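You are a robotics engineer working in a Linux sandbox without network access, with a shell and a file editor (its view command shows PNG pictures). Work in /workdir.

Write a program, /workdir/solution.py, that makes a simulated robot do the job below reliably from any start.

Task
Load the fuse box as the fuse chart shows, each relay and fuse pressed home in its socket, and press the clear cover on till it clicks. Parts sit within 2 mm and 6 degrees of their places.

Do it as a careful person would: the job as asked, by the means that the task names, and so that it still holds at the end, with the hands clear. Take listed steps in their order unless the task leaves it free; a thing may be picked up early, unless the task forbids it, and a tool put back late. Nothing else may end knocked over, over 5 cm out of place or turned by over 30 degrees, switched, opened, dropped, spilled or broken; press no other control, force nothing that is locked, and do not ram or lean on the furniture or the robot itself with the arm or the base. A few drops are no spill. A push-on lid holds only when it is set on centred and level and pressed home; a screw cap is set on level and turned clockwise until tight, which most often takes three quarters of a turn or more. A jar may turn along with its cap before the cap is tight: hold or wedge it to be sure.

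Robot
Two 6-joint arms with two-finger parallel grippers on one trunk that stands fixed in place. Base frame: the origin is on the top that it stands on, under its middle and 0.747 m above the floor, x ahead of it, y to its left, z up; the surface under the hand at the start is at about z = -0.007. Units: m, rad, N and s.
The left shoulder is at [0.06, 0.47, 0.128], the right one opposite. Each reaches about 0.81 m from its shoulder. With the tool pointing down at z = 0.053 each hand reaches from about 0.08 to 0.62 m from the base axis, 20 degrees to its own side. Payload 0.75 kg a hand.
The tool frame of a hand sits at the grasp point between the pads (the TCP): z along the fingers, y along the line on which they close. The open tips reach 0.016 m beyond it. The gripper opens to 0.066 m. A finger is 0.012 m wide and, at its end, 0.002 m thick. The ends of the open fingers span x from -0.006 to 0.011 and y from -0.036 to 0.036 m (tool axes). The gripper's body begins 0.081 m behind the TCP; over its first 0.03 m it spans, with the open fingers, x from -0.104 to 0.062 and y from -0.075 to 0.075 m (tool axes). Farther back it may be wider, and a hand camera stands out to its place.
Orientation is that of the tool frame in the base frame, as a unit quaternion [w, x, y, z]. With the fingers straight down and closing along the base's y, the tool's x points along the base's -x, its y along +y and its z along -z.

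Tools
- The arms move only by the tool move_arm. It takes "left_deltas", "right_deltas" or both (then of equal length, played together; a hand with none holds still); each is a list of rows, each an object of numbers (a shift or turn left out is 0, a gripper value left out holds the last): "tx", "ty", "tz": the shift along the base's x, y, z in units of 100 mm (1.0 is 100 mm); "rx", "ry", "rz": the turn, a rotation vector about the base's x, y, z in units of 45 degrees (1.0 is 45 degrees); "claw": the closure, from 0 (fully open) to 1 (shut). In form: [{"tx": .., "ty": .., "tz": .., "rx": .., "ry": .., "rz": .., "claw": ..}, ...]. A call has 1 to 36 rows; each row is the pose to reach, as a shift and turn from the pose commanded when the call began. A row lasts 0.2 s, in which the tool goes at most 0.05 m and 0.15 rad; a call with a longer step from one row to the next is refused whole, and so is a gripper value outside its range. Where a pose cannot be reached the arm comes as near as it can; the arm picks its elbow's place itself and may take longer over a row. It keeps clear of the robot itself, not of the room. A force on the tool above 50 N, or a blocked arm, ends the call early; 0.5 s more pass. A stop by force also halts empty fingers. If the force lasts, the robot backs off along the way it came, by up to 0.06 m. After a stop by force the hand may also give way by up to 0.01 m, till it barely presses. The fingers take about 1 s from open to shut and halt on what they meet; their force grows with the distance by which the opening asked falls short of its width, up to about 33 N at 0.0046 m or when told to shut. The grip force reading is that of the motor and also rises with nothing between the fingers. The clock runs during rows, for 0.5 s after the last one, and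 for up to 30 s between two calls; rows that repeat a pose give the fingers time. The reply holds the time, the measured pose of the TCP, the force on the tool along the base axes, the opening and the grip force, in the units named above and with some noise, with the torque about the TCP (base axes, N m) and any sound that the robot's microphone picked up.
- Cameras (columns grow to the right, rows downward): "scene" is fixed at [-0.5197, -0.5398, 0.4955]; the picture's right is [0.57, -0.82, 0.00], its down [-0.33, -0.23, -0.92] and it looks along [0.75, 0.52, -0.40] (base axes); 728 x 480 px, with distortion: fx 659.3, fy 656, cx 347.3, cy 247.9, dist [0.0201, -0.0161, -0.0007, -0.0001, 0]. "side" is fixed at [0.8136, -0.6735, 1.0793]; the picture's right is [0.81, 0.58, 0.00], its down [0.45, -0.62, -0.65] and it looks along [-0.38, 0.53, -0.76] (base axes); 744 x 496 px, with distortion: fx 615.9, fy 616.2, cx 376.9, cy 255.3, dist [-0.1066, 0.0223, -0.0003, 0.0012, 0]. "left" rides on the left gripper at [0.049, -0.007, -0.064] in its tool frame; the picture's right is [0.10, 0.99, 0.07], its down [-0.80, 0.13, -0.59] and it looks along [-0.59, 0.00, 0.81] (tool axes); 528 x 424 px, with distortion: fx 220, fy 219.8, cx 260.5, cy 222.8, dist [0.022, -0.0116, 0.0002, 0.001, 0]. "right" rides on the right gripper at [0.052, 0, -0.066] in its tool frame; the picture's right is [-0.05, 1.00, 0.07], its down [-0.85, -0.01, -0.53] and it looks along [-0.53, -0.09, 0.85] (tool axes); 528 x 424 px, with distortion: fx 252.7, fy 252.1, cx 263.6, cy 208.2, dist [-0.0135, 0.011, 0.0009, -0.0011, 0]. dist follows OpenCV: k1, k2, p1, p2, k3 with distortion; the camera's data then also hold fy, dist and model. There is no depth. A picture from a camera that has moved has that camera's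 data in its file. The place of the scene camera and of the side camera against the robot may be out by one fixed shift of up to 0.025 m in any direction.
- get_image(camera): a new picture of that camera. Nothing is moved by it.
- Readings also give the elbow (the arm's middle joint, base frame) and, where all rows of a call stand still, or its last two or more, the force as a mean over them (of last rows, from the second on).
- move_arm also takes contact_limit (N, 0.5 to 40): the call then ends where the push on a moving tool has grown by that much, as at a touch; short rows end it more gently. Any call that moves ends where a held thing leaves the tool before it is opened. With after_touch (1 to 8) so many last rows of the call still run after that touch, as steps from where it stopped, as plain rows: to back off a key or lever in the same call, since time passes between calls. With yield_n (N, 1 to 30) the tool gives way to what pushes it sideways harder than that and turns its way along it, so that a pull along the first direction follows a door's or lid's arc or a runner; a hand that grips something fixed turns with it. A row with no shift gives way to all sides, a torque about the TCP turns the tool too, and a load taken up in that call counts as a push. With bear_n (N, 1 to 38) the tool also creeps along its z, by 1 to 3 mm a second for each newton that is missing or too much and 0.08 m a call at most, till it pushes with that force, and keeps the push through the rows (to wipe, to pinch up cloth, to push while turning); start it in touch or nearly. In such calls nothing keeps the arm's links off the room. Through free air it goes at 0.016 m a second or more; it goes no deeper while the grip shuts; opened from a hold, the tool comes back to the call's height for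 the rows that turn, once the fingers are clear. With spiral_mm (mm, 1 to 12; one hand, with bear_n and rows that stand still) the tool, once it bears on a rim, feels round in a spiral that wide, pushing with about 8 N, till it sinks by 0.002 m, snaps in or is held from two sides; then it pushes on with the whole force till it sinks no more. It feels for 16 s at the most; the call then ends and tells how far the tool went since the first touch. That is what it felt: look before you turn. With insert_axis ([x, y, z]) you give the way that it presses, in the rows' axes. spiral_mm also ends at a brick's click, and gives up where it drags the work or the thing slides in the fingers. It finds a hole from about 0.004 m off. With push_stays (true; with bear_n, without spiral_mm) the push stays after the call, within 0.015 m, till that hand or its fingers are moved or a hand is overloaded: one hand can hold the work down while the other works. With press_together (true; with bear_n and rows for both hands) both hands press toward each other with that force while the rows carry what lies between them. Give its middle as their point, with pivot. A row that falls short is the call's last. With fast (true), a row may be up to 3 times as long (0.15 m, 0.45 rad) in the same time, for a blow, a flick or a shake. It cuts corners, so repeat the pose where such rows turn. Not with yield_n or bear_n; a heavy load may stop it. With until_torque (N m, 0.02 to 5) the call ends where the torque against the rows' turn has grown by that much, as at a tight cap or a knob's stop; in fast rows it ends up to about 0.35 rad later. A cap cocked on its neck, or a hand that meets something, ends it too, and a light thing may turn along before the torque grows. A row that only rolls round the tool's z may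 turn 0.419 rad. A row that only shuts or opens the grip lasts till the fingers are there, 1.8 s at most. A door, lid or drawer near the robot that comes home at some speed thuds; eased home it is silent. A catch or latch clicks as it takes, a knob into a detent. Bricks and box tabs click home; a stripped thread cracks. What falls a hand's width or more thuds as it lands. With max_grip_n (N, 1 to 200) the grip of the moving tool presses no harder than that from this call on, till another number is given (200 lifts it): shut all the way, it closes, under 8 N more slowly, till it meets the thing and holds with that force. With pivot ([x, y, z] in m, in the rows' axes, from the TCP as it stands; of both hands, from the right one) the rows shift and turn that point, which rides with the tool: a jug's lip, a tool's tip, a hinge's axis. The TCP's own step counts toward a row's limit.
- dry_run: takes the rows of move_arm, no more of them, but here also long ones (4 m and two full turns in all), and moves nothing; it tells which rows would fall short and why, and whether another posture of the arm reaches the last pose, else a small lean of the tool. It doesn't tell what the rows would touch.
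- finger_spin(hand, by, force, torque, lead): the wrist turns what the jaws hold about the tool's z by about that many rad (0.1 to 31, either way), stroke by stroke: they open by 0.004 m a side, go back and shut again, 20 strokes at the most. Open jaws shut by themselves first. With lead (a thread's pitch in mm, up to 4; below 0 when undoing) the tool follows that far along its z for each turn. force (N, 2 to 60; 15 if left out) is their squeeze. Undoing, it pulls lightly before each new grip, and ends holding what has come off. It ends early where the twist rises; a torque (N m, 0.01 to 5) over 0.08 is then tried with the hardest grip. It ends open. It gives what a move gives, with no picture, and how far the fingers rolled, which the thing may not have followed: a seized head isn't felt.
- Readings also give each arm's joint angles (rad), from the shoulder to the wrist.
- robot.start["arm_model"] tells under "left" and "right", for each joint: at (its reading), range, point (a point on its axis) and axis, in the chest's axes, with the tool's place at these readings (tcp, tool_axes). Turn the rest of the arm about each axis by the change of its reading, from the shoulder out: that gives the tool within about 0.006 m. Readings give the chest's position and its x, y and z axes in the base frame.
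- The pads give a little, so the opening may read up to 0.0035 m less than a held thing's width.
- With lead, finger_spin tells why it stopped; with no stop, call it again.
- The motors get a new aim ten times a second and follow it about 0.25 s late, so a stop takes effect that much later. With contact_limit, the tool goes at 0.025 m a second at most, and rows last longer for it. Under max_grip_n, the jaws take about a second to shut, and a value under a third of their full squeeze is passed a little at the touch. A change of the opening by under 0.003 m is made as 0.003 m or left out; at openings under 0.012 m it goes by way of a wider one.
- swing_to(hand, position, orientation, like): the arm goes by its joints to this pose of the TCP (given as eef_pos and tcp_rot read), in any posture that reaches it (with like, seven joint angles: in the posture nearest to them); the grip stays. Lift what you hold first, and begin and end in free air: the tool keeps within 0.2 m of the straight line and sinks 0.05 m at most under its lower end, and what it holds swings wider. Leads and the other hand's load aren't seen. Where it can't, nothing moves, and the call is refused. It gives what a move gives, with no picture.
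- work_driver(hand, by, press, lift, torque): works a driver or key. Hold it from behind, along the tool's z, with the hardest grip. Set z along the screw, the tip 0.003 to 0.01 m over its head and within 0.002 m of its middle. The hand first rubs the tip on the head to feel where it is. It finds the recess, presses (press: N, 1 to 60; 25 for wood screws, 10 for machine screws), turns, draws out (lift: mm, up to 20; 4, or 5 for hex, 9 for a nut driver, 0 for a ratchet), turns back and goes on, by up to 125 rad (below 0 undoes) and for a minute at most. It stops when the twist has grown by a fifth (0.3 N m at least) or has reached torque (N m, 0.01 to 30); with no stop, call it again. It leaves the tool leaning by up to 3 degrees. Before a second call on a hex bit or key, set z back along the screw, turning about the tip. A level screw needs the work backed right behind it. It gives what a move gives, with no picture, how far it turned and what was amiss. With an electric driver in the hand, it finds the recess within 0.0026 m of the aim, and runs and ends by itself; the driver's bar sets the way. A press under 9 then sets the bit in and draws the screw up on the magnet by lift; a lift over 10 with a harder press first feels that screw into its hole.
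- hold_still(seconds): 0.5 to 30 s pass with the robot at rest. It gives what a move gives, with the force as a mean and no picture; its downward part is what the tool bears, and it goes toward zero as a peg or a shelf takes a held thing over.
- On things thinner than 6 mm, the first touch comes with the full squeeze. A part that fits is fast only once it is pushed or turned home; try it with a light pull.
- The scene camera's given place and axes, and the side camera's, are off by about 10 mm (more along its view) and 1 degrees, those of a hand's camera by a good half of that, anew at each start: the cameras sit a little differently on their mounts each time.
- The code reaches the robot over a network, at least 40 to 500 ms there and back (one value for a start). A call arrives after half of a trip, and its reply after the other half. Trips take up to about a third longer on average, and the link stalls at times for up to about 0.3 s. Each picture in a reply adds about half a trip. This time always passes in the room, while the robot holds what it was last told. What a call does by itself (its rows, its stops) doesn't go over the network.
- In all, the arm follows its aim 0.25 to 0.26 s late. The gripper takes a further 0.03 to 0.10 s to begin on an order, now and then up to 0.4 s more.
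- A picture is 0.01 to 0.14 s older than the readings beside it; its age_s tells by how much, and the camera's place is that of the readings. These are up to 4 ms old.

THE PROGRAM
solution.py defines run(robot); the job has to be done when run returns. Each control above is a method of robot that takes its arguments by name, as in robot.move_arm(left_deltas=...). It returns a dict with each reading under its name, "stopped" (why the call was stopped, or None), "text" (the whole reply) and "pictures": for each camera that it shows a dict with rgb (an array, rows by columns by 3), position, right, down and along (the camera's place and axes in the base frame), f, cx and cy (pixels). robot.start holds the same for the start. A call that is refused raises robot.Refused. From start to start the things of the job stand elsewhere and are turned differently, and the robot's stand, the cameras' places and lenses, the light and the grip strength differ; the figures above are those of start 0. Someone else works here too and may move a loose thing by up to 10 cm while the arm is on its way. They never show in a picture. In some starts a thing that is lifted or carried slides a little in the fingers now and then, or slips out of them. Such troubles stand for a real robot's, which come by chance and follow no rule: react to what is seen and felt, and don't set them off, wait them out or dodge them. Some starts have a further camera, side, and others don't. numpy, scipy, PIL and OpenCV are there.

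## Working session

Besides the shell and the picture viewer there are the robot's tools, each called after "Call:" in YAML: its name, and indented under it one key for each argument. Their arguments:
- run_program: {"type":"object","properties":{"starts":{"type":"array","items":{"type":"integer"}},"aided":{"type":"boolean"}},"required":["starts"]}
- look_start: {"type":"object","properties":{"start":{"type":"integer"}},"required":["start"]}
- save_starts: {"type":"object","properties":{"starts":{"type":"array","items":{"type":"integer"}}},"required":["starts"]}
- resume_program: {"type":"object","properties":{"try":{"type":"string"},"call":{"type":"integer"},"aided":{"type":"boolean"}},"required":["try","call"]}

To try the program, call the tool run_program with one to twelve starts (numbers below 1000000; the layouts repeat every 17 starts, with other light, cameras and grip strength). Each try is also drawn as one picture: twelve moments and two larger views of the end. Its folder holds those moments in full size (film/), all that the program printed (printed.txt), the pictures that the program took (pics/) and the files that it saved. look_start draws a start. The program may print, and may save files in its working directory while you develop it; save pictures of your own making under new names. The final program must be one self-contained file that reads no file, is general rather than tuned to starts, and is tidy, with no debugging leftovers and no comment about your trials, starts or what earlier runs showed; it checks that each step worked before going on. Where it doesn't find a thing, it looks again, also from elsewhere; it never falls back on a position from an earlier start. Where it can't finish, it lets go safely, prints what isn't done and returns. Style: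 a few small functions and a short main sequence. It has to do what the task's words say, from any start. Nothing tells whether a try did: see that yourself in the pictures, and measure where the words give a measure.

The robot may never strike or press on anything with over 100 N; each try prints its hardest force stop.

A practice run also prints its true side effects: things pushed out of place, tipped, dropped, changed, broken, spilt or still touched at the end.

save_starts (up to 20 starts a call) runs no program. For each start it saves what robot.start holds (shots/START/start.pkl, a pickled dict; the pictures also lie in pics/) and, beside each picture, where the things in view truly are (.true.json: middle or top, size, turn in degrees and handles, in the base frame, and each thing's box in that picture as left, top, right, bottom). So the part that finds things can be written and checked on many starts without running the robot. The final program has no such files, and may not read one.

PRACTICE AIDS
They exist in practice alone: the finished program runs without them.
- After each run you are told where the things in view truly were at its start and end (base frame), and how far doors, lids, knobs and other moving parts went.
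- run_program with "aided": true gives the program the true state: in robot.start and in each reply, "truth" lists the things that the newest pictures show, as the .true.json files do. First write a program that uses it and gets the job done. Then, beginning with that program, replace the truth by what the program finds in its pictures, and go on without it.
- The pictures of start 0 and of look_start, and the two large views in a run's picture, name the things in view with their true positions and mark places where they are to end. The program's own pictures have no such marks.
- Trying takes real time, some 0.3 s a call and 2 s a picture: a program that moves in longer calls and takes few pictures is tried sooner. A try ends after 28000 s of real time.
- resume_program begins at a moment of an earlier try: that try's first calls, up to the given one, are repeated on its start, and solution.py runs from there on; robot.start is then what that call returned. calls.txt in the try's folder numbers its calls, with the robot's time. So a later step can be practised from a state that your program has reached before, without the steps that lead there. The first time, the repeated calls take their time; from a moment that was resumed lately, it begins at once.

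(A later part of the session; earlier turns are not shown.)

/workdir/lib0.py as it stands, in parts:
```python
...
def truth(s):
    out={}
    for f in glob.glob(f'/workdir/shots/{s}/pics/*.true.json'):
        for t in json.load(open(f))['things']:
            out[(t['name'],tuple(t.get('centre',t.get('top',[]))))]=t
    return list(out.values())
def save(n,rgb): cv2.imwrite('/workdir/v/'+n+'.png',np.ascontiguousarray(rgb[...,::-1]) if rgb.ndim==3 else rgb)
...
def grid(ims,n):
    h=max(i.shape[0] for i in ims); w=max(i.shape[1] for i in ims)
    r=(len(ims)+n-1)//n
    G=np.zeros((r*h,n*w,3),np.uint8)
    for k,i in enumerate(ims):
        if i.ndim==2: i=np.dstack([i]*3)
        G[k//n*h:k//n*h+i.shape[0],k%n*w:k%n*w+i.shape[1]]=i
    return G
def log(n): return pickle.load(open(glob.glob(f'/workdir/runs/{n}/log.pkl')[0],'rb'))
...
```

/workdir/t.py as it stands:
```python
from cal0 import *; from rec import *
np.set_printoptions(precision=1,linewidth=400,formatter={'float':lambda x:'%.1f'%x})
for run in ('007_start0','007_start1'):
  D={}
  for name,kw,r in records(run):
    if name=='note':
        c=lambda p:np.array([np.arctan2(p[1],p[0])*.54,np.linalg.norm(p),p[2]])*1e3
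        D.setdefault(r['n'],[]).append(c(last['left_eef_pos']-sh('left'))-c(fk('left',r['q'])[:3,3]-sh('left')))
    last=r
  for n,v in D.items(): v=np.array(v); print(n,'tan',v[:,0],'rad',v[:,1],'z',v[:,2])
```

```bash
cd /workdir; python3 t.py
```

```text
(1, 0) tan [2.0 1.2 2.5 1.9 1.5 2.1 3.0 2.3] rad [0.3 0.1 0.3 -0.1 -1.1 -0.8 0.1 -0.8] z [-7.1 -7.2 -6.2 -7.4 -8.7 -8.1 -7.3 -8.6]
(1, 1) tan [2.2 2.3 2.4 2.5 2.7 3.0 2.3 2.8] rad [-1.0 0.2 -0.7 0.6 0.2 -1.5 -0.6 -0.5] z [-8.7 -6.5 -8.2 -6.8 -7.1 -9.3 -8.1 -9.0]
(1, 2) tan [3.1 3.5 2.8 3.2 2.9 3.0 2.9 3.2] rad [-0.5 -0.2 -0.7 0.0 -0.0 -0.1 -0.3 -0.5] z [-7.4 -7.9 -7.4 -7.0 -6.6 -7.5 -8.9 -8.8]
(1, 3) tan [3.1 2.8 2.7 3.5 3.4 3.7 3.7 2.7] rad [-1.7 -0.8 -0.7 0.4 0.4 0.1 -0.4 0.1] z [-10.5 -9.0 -7.3 -6.4 -5.8 -8.0 -8.5 -7.7]
(-1, 0) tan [-1.1 -0.8 -1.2 -1.6 -0.6 -2.1 -1.7 -2.0] rad [-4.4 -5.6 -4.5 -5.6 -5.1 -5.3 -4.6 -6.3] z [-13.6 -16.0 -15.2 -15.9 -16.0 -15.4 -14.7 -17.0]
(-1, 1) tan [-3.3 -1.3 -1.0 -1.3 -2.0 -1.7 -2.0 -2.3] rad [-4.5 -5.0 -5.2 -5.5 -4.9 -4.6 -5.1 -5.5] z [-14.6 -15.9 -14.8 -14.8 -15.3 -14.2 -14.9 -16.3]
(-1, 2) tan [-1.5 -1.4 -2.9 -2.3 -2.7 -3.5 -2.8 -3.7] rad [-6.1 -4.2 -3.7 -4.1 -4.3 -5.0 -4.4 -4.8] z [-17.0 -14.3 -12.8 -13.2 -13.4 -15.0 -13.1 -14.1]
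(-1, 3) tan [-4.1 -2.9 -3.4 -2.4 -2.7 -2.2 -1.6 -1.6] rad [-5.5 -5.7 -5.1 -5.5 -5.8 -4.9 -4.6 -5.0] z [-15.7 -16.4 -15.5 -16.3 -15.9 -15.7 -14.0 -15.5]
up tan [2.4 2.3 0.5 2.1 3.4 0.2 0.9 1.9] rad [0.9 -0.6 -1.3 -1.3 0.9 -0.5 -1.8 -1.0] z [9.7 8.6 9.6 6.2 9.2 9.1 8.9 6.6]
mid tan [3.1 2.2 1.2 2.8 3.1 0.3 0.6 2.0] rad [-0.8 -1.2 -1.4 -2.8 -2.0 -1.2 -2.4 -1.6] z [0.4 -0.1 -0.6 -3.6 -2.5 -1.7 -2.1 -0.1]
down tan [2.7 2.6 1.1 2.4 2.6 -0.1 0.8 1.7] rad [-1.2 -2.0 -1.8 -2.1 -2.6 -0.5 -2.4 -2.1] z [-7.1 -7.3 -7.4 -8.2 -7.9 -5.3 -8.9 -8.6]
(1, 0) tan [0.8 0.6 1.9 1.1 1.2 2.1 2.2 1.3] rad [-0.3 -0.6 -1.6 -1.9 -2.0 -0.8 -0.7 -1.3] z [-6.9 -7.9 -9.7 -10.0 -10.9 -9.9 -8.4 -8.2]
(1, 1) tan [2.8 2.8 2.3 1.1 1.4 1.0 2.4 2.4] rad [-1.3 -0.3 -1.7 -1.1 -1.8 -1.9 -1.2 -2.1] z [-9.4 -8.2 -10.3 -9.1 -9.9 -9.6 -9.1 -10.5]
(1, 2) tan [2.3 2.4 2.8 2.1 3.6 2.6 3.1 2.7] rad [-0.6 -1.0 -1.4 -1.6 -1.7 -1.2 -1.3 -1.5] z [-8.4 -8.4 -8.8 -9.6 -9.9 -9.0 -10.1 -10.1]
(1, 3) tan [3.5 3.6 3.7 3.7 4.4 4.1 2.5 3.7] rad [-1.5 -1.5 -2.3 -1.3 -1.9 -1.8 -2.4 -1.9] z [-10.5 -8.5 -10.6 -9.7 -11.1 -10.9 -11.3 -10.6]
(-1, 0) tan [-1.3 -2.0 -0.3 -0.8 -1.3 0.1 -0.8 -1.2] rad [-4.9 -3.9 -4.6 -3.0 -3.9 -4.6 -4.4 -4.9] z [-14.8 -13.0 -14.6 -12.3 -14.0 -15.3 -15.1 -15.2]
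(-1, 1) tan [-2.0 -1.5 -1.7 -1.5 -1.4 -1.3 -1.4 -2.2] rad [-4.2 -3.9 -4.7 -4.3 -5.4 -5.6 -4.6 -3.8] z [-13.0 -13.5 -14.2 -13.5 -15.6 -15.6 -15.3 -12.8]
(-1, 2) tan [-3.4 -2.3 -3.3 -3.3 -1.5 -2.9 -2.4 -3.5] rad [-3.4 -5.3 -5.2 -4.1 -4.4 -3.7 -4.7 -4.2] z [-12.0 -14.6 -14.1 -13.5 -13.9 -12.0 -15.0 -13.4]
(-1, 3) tan [-3.2 -3.4 -2.1 -2.9 -3.5 -2.6 -1.2 -2.7] rad [-3.7 -2.4 -3.7 -3.9 -4.6 -4.0 -4.4 -4.1] z [-12.3 -11.6 -14.5 -14.7 -16.0 -15.8 -15.0 -14.6]
up tan [2.7 1.8 2.2 2.2 2.2 1.3 3.0 3.4] rad [-1.3 -0.4 -1.1 -2.1 -0.6 -0.8 -0.9 -0.7] z [7.9 7.8 8.4 9.2 7.7 8.1 9.5 6.3]
mid tan [1.4 2.3 2.9 2.7 2.5 1.5 2.8 1.9] rad [-1.8 -2.0 -2.0 -2.5 -1.7 -1.6 -2.5 -1.2] z [-1.8 -2.1 -2.8 -1.5 -2.3 0.2 -2.1 -1.4]
down tan [1.6 2.2 2.9 1.7 2.7 1.7 3.2 2.6] rad [-2.1 -1.9 -2.8 -1.6 -2.4 -1.9 -3.0 -2.5] z [-8.1 -6.0 -8.1 -7.4 -8.2 -5.9 -9.0 -8.6]
```

```bash
cd /workdir && ls && cat kin.py && cat rec.py lib0.py
```

```text
__pycache__
ba0.pkl
ba1.pkl
ba7.pkl
boxba.py
cal0.py
cal1.py
fing0.py
kin.py
lib0.py
pics
rec.py
runs
shots
solution.py
start0
t.py
v
vis0.py
import numpy as np, pickle
from scipy.spatial.transform import Rotation as Rot
def rot(v): return Rot.from_rotvec(v).as_matrix()
def rotvec(M): return Rot.from_matrix(M).as_rotvec()
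def rx(a): c,s=np.cos(a),np.sin(a); return np.array([[1,0,0],[0,c,-s],[0,s,c]])
def ry(a): c,s=np.cos(a),np.sin(a); return np.array([[c,0,s],[0,1,0],[-s,0,c]])
def rz(a): c,s=np.cos(a),np.sin(a); return np.array([[c,-s,0],[s,c,0],[0,0,1]])
def pose(R=np.eye(3),p=(0,0,0)):
    T=np.eye(4); T[:3,:3]=R; T[:3,3]=p; return T
inv=np.linalg.inv
SG={'left':-1,'right':1}
UP=np.hypot(.06,.3); BEND=np.arctan2(.05955,.3); UP=np.hypot(.05955,.3); FORE=.3; HAND=.1998
TOOL=np.array([[0,0,1],[0,1,0],[-1,0,0.]])
DOWN=np.diag([-1.,1,-1])
LO=np.array([-3.05,-1.81,.04,-3.05,-1.83,-3.05]); HI=np.array([3.05,1.22,3.1,3.05,2.19,3.05])
def sh(h): return np.array([.06,-.47*SG[h],.1282])
def fk(h,q):
    s=SG[h]; A=rz(s*q[0])
    e=sh(h)+A@ry(q[1]+BEND)@[0,0,UP]
    F=A@ry(q[1]+q[2]-np.pi/2); w=e+F[:,0]*FORE
    R=F@rx(s*q[3])@ry(q[4])@rx(s*q[5])@TOOL
    return pose(R,w+R[:,2]*HAND)
def ik(h,T):
    s=SG[h]; w=T[:3,3]-HAND*T[:3,2]-sh(h); d=np.linalg.norm(w)
    if d>UP+FORE-1e-4: return []
    a=np.arctan2(w[1],w[0]); r=np.hypot(w[0],w[1])
    q1=np.arctan2(r,w[2])-np.arccos((UP**2+d*d-FORE**2)/(2*UP*d))-BEND
    q2=np.pi-np.arccos((UP**2+FORE**2-d*d)/(2*UP*FORE))+BEND
    M=(rz(a)@ry(q1+q2-np.pi/2)).T@T[:3,:3]@TOOL.T
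    out=[]
    for k in (1,-1):
        q=np.array([s*a,q1,q2,s*np.arctan2(k*M[1,0],-k*M[2,0]),k*np.arccos(np.clip(M[0,0],-1,1)),s*np.arctan2(k*M[0,1],k*M[0,2])])
        if (q>LO).all() and (q<HI).all(): out.append(q)
    return out
def read_pose(r,h):
    q=r[h+'_tcp_rot']; return pose(Rot.from_quat(q[1:]+q[:1]).as_matrix(),r[h+'_eef_pos'])
def read_q(r,h): return np.delete(r[h+'_joint angles'],2)
def cam_pose(p):
    U,_,V=np.linalg.svd(np.column_stack([p['right'],p['down'],p['along']])); return pose(U@V,p['position'])
def tool(p,yaw=0,tilt=0,roll=0):
    "tilt>0: camera side up"
    return pose(rz(yaw)@DOWN@ry(tilt)@rx(roll),p)
LOG=[]
class Arm:
    def __init__(s,robot,h):
        s.robot=robot; s.h=h; s.r=robot.start; s.q=read_q(s.r,h); s.T=read_pose(s.r,h)
    def rows(s,Ts,claw=None,**kw):
        for i in range(0,len(Ts),36):
            rows=[]
            for T in Ts[i:i+36]:
                v=np.r_[(T[:3,3]-s.T[:3,3])*10,rotvec(T[:3,:3]@s.T[:3,:3].T)/(np.pi/4)]
                rows.append(dict(zip(('tx','ty','tz','rx','ry','rz'),map(float,v))))
                if claw is not None: rows[-1]['claw']=float(claw)
            s.r=s.robot.move_arm(**{s.h+'_deltas':rows},**kw); s.T=T
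            if s.r['stopped']: print('STOP',s.r['stopped']); break
        return s.r
    def sol(s,T):
        return min(ik(s.h,T),key=lambda q:np.abs(q-s.q).max())
    def joints(s,q,**kw):
        n=1
        while True:
            Ts=[s.T]+[fk(s.h,s.q+(q-s.q)*t) for t in np.arange(1,n+1)/n]
            if all(np.linalg.norm(a[:3,3]-b[:3,3])<.045 and np.linalg.norm(rotvec(a[:3,:3]@b[:3,:3].T))<.14 for a,b in zip(Ts,Ts[1:])) and np.abs(q-s.q).max()/n<.2: break
            n+=1
        s.rows(Ts[1:]+Ts[-1:],**kw); s.q=q
        e=read_q(s.r,s.h)-q
        if np.abs(e).max()>.05: print('joint err',e.round(2),s.r['text'][-300:])
    def go(s,T,**kw): s.joints(s.sol(T),**kw)
    def swing(s,T):
        q=s.sol(T); x=Rot.from_matrix(T[:3,:3]).as_quat()
        s.r=s.robot.swing_to(hand=s.h,position=T[:3,3].tolist(),orientation=x[[3,0,1,2]].tolist(),like=np.insert(q,2,0).tolist()); s.q=q; s.T=T
    def grip(s,w,**kw): return s.rows([s.T],claw=np.clip(1-w/.0661,0,1),**kw)
    def pic(s,tag='',cam=None):
        p=s.robot.get_image(camera=cam or s.h)['pictures'][cam or s.h]
        LOG.append(dict(tag=tag,h=s.h,pic=p,r={k:v for k,v in s.r.items() if k!='pictures'},q=s.q.copy(),T=s.T.copy()))
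        return p
def dump(): pickle.dump(LOG,open('log.pkl','wb'))
import pickle, time, numpy as np, cv2
class Rec:
    "records every call and reply"
    def __init__(s,robot): s._r=robot; s.start=robot.start; s.Refused=robot.Refused; s.f=open('rec.pkl','wb'); s.n=0; s._w('start',{},robot.start); s.last=robot.start
    def _w(s,name,kw,r):
        if isinstance(r,dict): r={**r,'pictures':{c:{**p,'rgb':cv2.imencode('.png',p['rgb'])[1]} for c,p in r.get('pictures',{}).items()}}
        pickle.dump((name,kw,r),s.f); s.f.flush()
    def __getattr__(s,name):
        def f(**kw):
            s.n+=1
            try: r=getattr(s._r,name)(**kw)
            except s.Refused as e: s._w(name,kw,str(e)); raise
            s._w(name,kw,r); s.last=r; return r
        return f
def records(run):
    import glob
    f=open(sorted(glob.glob(f'/workdir/runs/{run}*/rec.pkl'))[0],'rb')
    while True:
        try: name,kw,r=pickle.load(f)
        except Exception: return
        if isinstance(r,dict):
            for p in r['pictures'].values(): p['rgb']=cv2.imdecode(p['rgb'],1)
        yield name,kw,r
import pickle, json, glob, numpy as np, cv2
def load(s): return pickle.load(open(f'/workdir/shots/{s}/start.pkl','rb'))
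def truth(s):
    out={}
    for f in glob.glob(f'/workdir/shots/{s}/pics/*.true.json'):
        for t in json.load(open(f))['things']:
            out[(t['name'],tuple(t.get('centre',t.get('top',[]))))]=t
    return list(out.values())
def save(n,rgb): cv2.imwrite('/workdir/v/'+n+'.png',np.ascontiguousarray(rgb[...,::-1]) if rgb.ndim==3 else rgb)
def up(im,k): return cv2.resize(im,None,fx=k,fy=k,interpolation=cv2.INTER_CUBIC)
def grid(ims,n):
    h=max(i.shape[0] for i in ims); w=max(i.shape[1] for i in ims)
    r=(len(ims)+n-1)//n
    G=np.zeros((r*h,n*w,3),np.uint8)
    for k,i in enumerate(ims):
        if i.ndim==2: i=np.dstack([i]*3)
        G[k//n*h:k//n*h+i.shape[0],k%n*w:k%n*w+i.shape[1]]=i
    return G
def log(n): return pickle.load(open(glob.glob(f'/workdir/runs/{n}/log.pkl')[0],'rb'))
def gam(i,g=.6): return (255*(i/255.)**g).astype(np.uint8)
```

```bash
cd /workdir && cat vis0.py boxba.py cal1.py
```

```text
from lib0 import *; from kin import *
def proj(p,X):
    "camera-frame points -> pixels"
    x=X[...,0]/X[...,2]; y=X[...,1]/X[...,2]; k1,k2,p1,p2,_=p['dist']; r=x*x+y*y; g=1+k1*r+k2*r*r
    return np.stack([p['f']*(x*g+2*p1*x*y+p2*(r+2*x*x))+p['cx'],p['fy']*(y*g+p1*(r+2*y*y)+2*p2*x*y)+p['cy']],-1)
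def Kof(p): return np.array([[p['f'],0,p['cx']],[0,p['fy'],p['cy']],[0,0,1]])
def rays(p,uv):
    x=cv2.undistortPointsIter(np.asarray(uv,float).reshape(-1,1,2),Kof(p),np.array(p['dist'],float),None,None,(3,20,1e-9))[:,0]; return np.c_[x,np.ones(len(x))]
def ap(T,X): return X@T[:3,:3].T+T[:3,3]
def rect(p,CO,x0,x1,y0,y1,z,res):
    X,Y=np.meshgrid(np.arange(x0,x1,res),np.arange(y1,y0,-res))
    uv=proj(p,ap(CO,np.dstack([X,Y,X*0+z]))).astype(np.float32)
    return cv2.remap(p['rgb'],uv[...,0],uv[...,1],cv2.INTER_CUBIC)
def boxT(s):
    b=[t for t in truth(s%17) if t['name']=='fuse box'][0]
    return pose(rz(np.radians(b['yaw'])),b['centre'][:2]+[b['foot_top_z'][0]]),b['size'][0]/.248
from vis0 import *
from scipy.optimize import least_squares
P0=dict(pr=38,pl=38,ps=31,yr=42,yl=0,ys=-40,zr=43.5,zl=43,zs=37,
 Pw=31,Pd=25,Pa=15.5,Pb=11,Psw=8,Psd=2.6, Mw=26,Md=18.5,Ma=12,Mb=8,Msw=6.4,Msd=2.6, Lw=32,Ld=12,La=16.2,Lsw=9.6,Lsd=2.8, Sw=22,Sd=9,Sa=9.3,Ssw=6.8,Ssd=2.6)
def rects(P):
    out=[]
    for kinds,p,y,z in (('PMPMP',P['pr'],P['yr'],P['zr']),('LLLLL',P['pl'],P['yl'],P['zl']),('SSSSSS',P['ps'],P['ys'],P['zs'])):
        for i,k in enumerate(kinds):
            x=(i-(len(kinds)-1)/2)*p
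            out.append((x,y,z,P[k+'w'],P[k+'d'],1))
            for a in (-.5,.5):
                for b in ((-.5,.5) if k in 'PM' else (0,)):
                    out.append((x+a*P[k+'a'],y+b*P.get(k+'b',0),z,P[k+'sw'],P[k+'sd'],-1))
    return np.array(out)
def samples(P):
    X=[];Tn=[];N=[]
    for x,y,z,w,d,s in rects(P):
        for sg in (-1,1):
            for t in (np.linspace(-.38,.38,7) if s>0 else (-.2,0,.2)):
                X.append((x+t*w,y+sg*d/2,z)); Tn.append((1,0,0)); N.append((0,sg*s,0))
            for t in (np.linspace(-.25,.25,4) if s>0 else (0,)):
                X.append((x+sg*w/2,y+t*d,z)); Tn.append((0,1,0)); N.append((sg*s,0,0))
    return np.array(X)/1e3,np.array(Tn,float),np.array(N,float)
def search(p,g,CO,X,Tn,N,r):
    C=ap(CO,X); uv=proj(p,C); t=proj(p,ap(CO,X+Tn*1e-4))-uv; o=proj(p,ap(CO,X+N*1e-4))-uv
    n=np.c_[-t[:,1],t[:,0]]; n/=np.linalg.norm(n,axis=1)[:,None]; n*=np.sign((n*o).sum(1))[:,None]
    ts=np.arange(-r-1,r+1.01,.5); Q=(uv[:,None]+ts[:,None]*n[:,None]).astype(np.float32)
    I=cv2.remap(g,Q[...,0],Q[...,1],cv2.INTER_CUBIC)
    G=I[:,:-2]-I[:,2:]; k=(G[:,1:-1]*np.exp(-.5*(ts[2:-2]/r)**2)).argmax(1)+1; i=np.arange(len(k))
    a,b,c=G[i,k-1],G[i,k],G[i,k+1]; d=ts[k+1]+.25*(a-c)/np.minimum(a-2*b+c,-1e-6)
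    ok=(b>10)&(b>=a)&(b>=c)&(C[:,2]>.02)&(uv[:,0]>r+2)&(uv[:,0]<525-r)&(uv[:,1]>r+2)&(uv[:,1]<421-r)&(np.abs(C[:,:2]/C[:,2:]).max(1)<1.5)
    return uv+d[:,None]*n,n,ok
def step(x): return pose(rot(x[:3]),x[3:6])
def fit(p,CO,S,rs=(8,6,4,3,2,2)):
    g=cv2.cvtColor(p['rgb'],cv2.COLOR_RGB2GRAY).astype(np.float32)
    for r in rs:
        m,n,ok=search(p,g,CO,*S,r); X=S[0][ok]
        f=lambda x:((proj(p,ap(CO@step(x),X))-m[ok])*n[ok]).sum(1)
        if ok.sum()<10: return CO,0,None
        o=least_squares(f,np.zeros(6),loss='cauchy',f_scale=r/5,x_scale=[.01]*3+[.001]*3,max_nfev=15); CO=CO@step(o.x)
    return CO,(np.abs(o.fun)<.8).sum()/ok.sum(),(m,n,ok)
def init(p,CO,P):
    g=cv2.cvtColor(rect(p,CO,-.15,.15,-.11,.11,.042,.001),cv2.COLOR_RGB2GRAY); best=(-1,)
    for a in np.radians(np.arange(-8,9,2)):
      for s in np.arange(.85,1.16,.03):
        t=np.zeros((120,200),np.uint8)
        for x,y,z,w,d,sg in rects(P):
            c=(np.array([[-1,-1],[1,-1],[1,1],[-1,1]])*[w/2,d/2]+[x,y])@rz(a)[:2,:2].T*s*[1,-1]+[100,60]
            cv2.fillConvexPoly(t,(c*16).astype(int),255 if sg>0 else 0,cv2.LINE_AA,4)
        _,v,_,l=cv2.minMaxLoc(cv2.matchTemplate(g,t,cv2.TM_CCOEFF_NORMED))
        if v>best[0]: best=(v,a,s,l)
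    v,a,s,l=best
    X=rects(P)[:,:3]/1e3; Y=X@rz(a).T*s+[(l[0]+100-150)/1e3,(110-l[1]-60)/1e3,0]; Y[:,2]=X[:,2]
    Y=ap(CO,Y); Y/=np.linalg.norm(Y,axis=1)[:,None]
    def f(x):
        Z=ap(CO@step(x),X); return (Z/np.linalg.norm(Z,axis=1)[:,None]-Y).ravel()
    return CO@step(least_squares(f,np.zeros(6)).x)
if __name__=='__main__':
  for st in (7,0,1):
    L=[l for l in log('003_start%d'%st) if l['tag']=='box']; B,s=boxT(st); P=dict(P0)
    for it in range(2):
        S=samples(P); V=[]
        for l in L:
            p=l['pic']; CO=inv(cam_pose(p))@B; CO[:3,3]/=s
            CO,q,obs=fit(p,init(p,CO,P),S); l['CO']=CO; l['qual']=q
            if q>.65: V.append((l,obs))
        print(np.round([l['qual'] for l in L],2))
        keys=[k for k in P if k not in('pr','yl','zr')]
        def f(x):
            X=samples({**P,**dict(zip(keys,x))})[0]; x=x[len(keys):].reshape(-1,6)
            return np.concatenate([((proj(l['pic'],ap(l['CO']@step(y*1e-3),X[ok]))-m[ok])*n[ok]).sum(1) for (l,(m,n,ok)),y in zip(V,x)])
        o=least_squares(f,np.r_[[P[k] for k in keys],np.zeros(6*len(V))],loss='cauchy',f_scale=.4,max_nfev=12)
        P.update(zip(keys,o.x)); print(st,len(V),np.median(np.abs(o.fun)),{k:round(float(v),2) for k,v in P.items()})
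    P0=P
    for (l,_),y in zip(V,o.x[len(keys):].reshape(-1,6)): l['CO']=l['CO']@step(y*1e-3)
    pickle.dump([l for l,_ in V],open('ba%d.pkl'%st,'wb'))
from cal0 import *
import boxba
P=dict(pr=39,pl=39,ps=32,yr=43.9,yl=0,ys=-40,zr=43.5,zl=43.5,zs=38,
 Pw=32.35,Pd=26.15,Pa=16,Pb=11,Psw=7.9,Psd=1.8, Mw=27.4,Md=19.7,Ma=12,Mb=8,Msw=6.4,Msd=1.8, Lw=33.4,Ld=13.3,La=16.4,Lsw=9.5,Lsd=1.8, Sw=23.3,Sd=9.5,Sa=9.3,Ssw=6.8,Ssd=1.8)
S=boxba.samples(P)
def fk2(h,q,d):
    s=SG[h]; A=rot([d[3],d[4],0])@rz(s*q[0])
    e=sh(h)+d[:3]+A@ry(q[1]+BEND)@[0,0,UP+d[5]]
    F=A@ry(q[1]+q[2]-np.pi/2); w=e+F[:,0]*(FORE+d[6])
    R=F@rx(s*q[3])@ry(q[4])@rx(s*q[5])@TOOL
    return pose(R,w+R[:,2]*HAND)
if __name__=='__main__':
 for st in (7,0,1):
  V=pickle.load(open('ba%d.pkl'%st,'rb')); V=[l for l in V if l['qual']>.8]; B,s0=boxT(st)
  M={h:np.mean([inv(read_pose(l['r'],h))@cam_pose(l['pic']) for l in V if l['h']==h],0) for h in SG}
  for l in V:
    CO=l['CO'].copy(); CO[:3,3]*=39/38
    l['CO']=boxba.fit(l['pic'],CO,S,(4,3,2,2))[0]
    l['qr']=min(ik(l['h'],cam_pose(l['pic'])@inv(M[l['h']])),key=lambda q:np.abs(q-l['q']).max()); l['g']=grav(l['h'],l['qr'])
  for mode in ('','base','tilt','len','G','B','base tilt len G B'):
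    def f(x,show=False):
        out=[]
        for l in V:
            y=x[7:38] if l['h']=='left' else x[38:]
            q=l['qr']+y[:6]+(y[6:12]*l['g'] if 'G' in mode else 0)+(y[25:31]*np.tanh((l['q']-l['qr'])/.003) if 'B' in mode else 0)
            C=fk2(l['h'],q,y[18:25]*np.repeat(['base' in mode,'tilt' in mode,'len' in mode],[3,2,2]))@M[l['h']]@step(y[12:18])
            CO=l['CO'].copy(); CO[:3,3]*=s0*(1+x[6])
            E=inv(C)@B@step(x[:6])@inv(CO)
            out.append(np.r_[np.degrees(rotvec(E[:3,:3]))*3,(ap(E,np.array([0,-.03,.15]))-[0,-.03,.15])*1e3])
        if show: return np.array(out)/[3,3,3,1,1,1]
        return np.r_[np.ravel(out),x*10]
    o=least_squares(f,np.zeros(69)); x=o.x
    print(st,mode,'rms',f(x,True).std(0),'box',np.degrees(x[:3]),x[3:6]*1e3,round(x[6],3))
    if mode in('','base tilt len G B'):
      for h,y in zip(SG,(x[7:38],x[38:])): print('    off',np.degrees(y[:6]),'cam',np.degrees(y[12:15]),y[15:18]*1e3,y[18:25]*1e3,(M[h]@step(y[12:18]))[:3,3]*1e3)
```

View /workdir/start0/pics/000_scene.png

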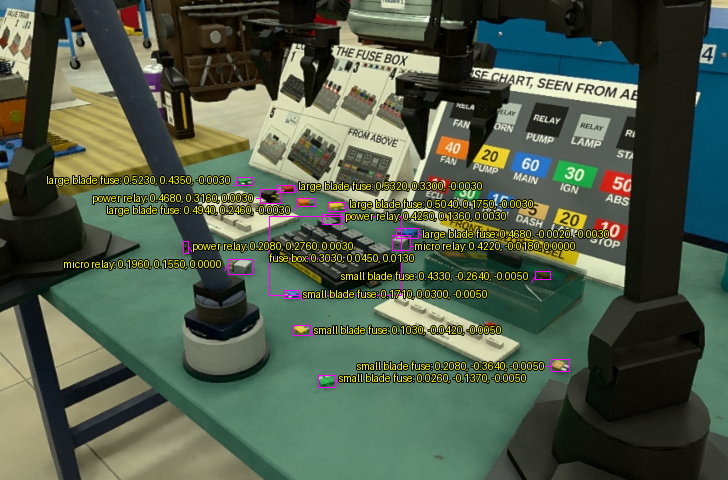

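```bash
cd /workdir && cat > t.py <<'E'
from lib0 import *
L=log('004_start7')
print([(i,l['tag'],l['h']) for i,l in enumerate(L)])
save('a',grid([l['pic']['rgb'] for l in L if l['tag']=='cover'],3))
save('b',grid([l['pic']['rgb'] for l in L if l['tag'].startswith('part')][:12],4))
for t in truth(7): print(t)
E
OMP_NUM_THREADS=1 python t.py
```

```text
[(0, 'box', 'left'), (1, 'box', 'left'), (2, 'box', 'left'), (3, 'box', 'left'), (4, 'box', 'left'), (5, 'box', 'left'), (6, 'box', 'left'), (7, 'box', 'left'), (8, 'box', 'left'), (9, 'box', 'left'), (10, 'box', 'left'), (11, 'part2', 'left'), (12, 'part2', 'left'), (13, 'part3', 'left'), (14, 'part3', 'left'), (15, 'part3', 'left'), (16, 'part3', 'left'), (17, 'part3', 'left'), (18, 'part7', 'left'), (19, 'part7', 'left'), (20, 'part7', 'left'), (21, 'part7', 'left'), (22, 'part7', 'left'), (23, 'part14', 'left'), (24, 'part14', 'left'), (25, 'part14', 'left'), (26, 'part14', 'left'), (27, 'fing', 'left'), (28, 'fing', 'left'), (29, 'fing', 'left'), (30, 'fing', 'left'), (31, 'fing', 'left'), (32, 'fing', 'left'), (33, 'box', 'right'), (34, 'box', 'right'), (35, 'box', 'right'), (36, 'box', 'right'), (37, 'box', 'right'), (38, 'box', 'right'), (39, 'part12', 'right'), (40, 'part12', 'right'), (41, 'part12', 'right'), (42, 'part12', 'right'), (43, 'part12', 'right'), (44, 'fing', 'right'), (45, 'fing', 'right'), (46, 'fing', 'right'), (47, 'fing', 'right'), (48, 'fing', 'right'), (49, 'fing', 'right'), (50, 'cover', 'right'), (51, 'cover', 'right'), (52, 'cover', 'right'), (53, 'cover', 'right'), (54, 'cover', 'right'), (55, 'cover', 'right'), (56, 'grip', 'left'), (57, 'grip', 'left'), (58, 'grip', 'left')]
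{'name': 'fuse box', 'centre': [0.307, 0.024, 0.021], 'size': [0.242, 0.137, 0.043], 'yaw': -84.0, 'tilt': 0, 'foot_top_z': [0.0, 0.042], 'box': [77, -23, 282, 137]}
{'name': 'power relay', 'centre': [0.248, 0.441, 0.01], 'size': [0.027, 0.021, 0.037], 'yaw': 55.0, 'tilt': 90, 'foot_top_z': [0.0, 0.021], 'box': [520, -18, 535, 12]}
{'name': 'micro relay', 'centre': [0.459, 0.063, 0.007], 'size': [0.022, 0.015, 0.036], 'yaw': 122.0, 'tilt': 90, 'foot_top_z': [0.0, 0.015], 'box': [222, 159, 244, 183]}
{'name': 'power relay', 'centre': [0.153, 0.346, 0.01], 'size': [0.027, 0.021, 0.037], 'yaw': -64.0, 'tilt': 90, 'foot_top_z': [0.0, 0.021]}
{'name': 'micro relay', 'centre': [0.506, 0.021, 0.007], 'size': [0.022, 0.015, 0.036], 'yaw': -147.0, 'tilt': 90, 'foot_top_z': [0.0, 0.015], 'box': [207, 183, 224, 203]}
{'name': 'power relay', 'centre': [0.205, 0.233, 0.017], 'size': [0.027, 0.021, 0.037], 'yaw': -103.0, 'tilt': 116, 'foot_top_z': [0.0, 0.035]}
{'name': 'large blade fuse', 'centre': [0.27, 0.277, 0.02], 'size': [0.028, 0.009, 0.033], 'yaw': 90.0, 'tilt': 55, 'foot_top_z': [0.006, 0.034], 'box': [383, -3, 425, 34]}
{'name': 'large blade fuse', 'centre': [0.46, 0.193, 0.004], 'size': [0.028, 0.009, 0.033], 'yaw': 147.0, 'tilt': 90, 'foot_top_z': [0.0, 0.008], 'box': [297, 156, 321, 177]}
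{'name': 'large blade fuse', 'centre': [0.157, 0.195, 0.004], 'size': [0.028, 0.009, 0.033], 'yaw': 105.0, 'tilt': 90, 'foot_top_z': [0.0, 0.008]}
{'name': 'large blade fuse', 'centre': [0.399, 0.303, 0.004], 'size': [0.028, 0.009, 0.033], 'yaw': -61.0, 'tilt': 90, 'foot_top_z': [0.0, 0.008], 'box': [372, 111, 396, 138]}
{'name': 'large blade fuse', 'centre': [0.182, 0.065, 0.004], 'size': [0.028, 0.009, 0.033], 'yaw': 78.0, 'tilt': 90, 'foot_top_z': [0.0, 0.008]}
{'name': 'small blade fuse', 'centre': [0.506, -0.065, 0.002], 'size': [0.019, 0.005, 0.019], 'yaw': 87.0, 'tilt': 90, 'foot_top_z': [0.0, 0.005]}
{'name': 'small blade fuse', 'centre': [0.172, -0.194, 0.002], 'size': [0.019, 0.005, 0.019], 'yaw': 154.0, 'tilt': 90, 'foot_top_z': [0.0, 0.005]}
{'name': 'small blade fuse', 'centre': [0.402, 0.062, 0.002], 'size': [0.019, 0.005, 0.019], 'yaw': 179.0, 'tilt': 90, 'foot_top_z': [0.0, 0.005], 'box': [221, 130, 234, 143]}
{'name': 'small blade fuse', 'centre': [0.16, -0.049, 0.002], 'size': [0.019, 0.005, 0.019], 'yaw': 14.0, 'tilt': 90, 'foot_top_z': [0.0, 0.005]}
{'name': 'small blade fuse', 'centre': [0.246, -0.224, 0.012], 'size': [0.019, 0.005, 0.019], 'yaw': 180.0, 'tilt': 90, 'foot_top_z': [0.009, 0.014], 'box': [-36, 17, -18, 38]}
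```

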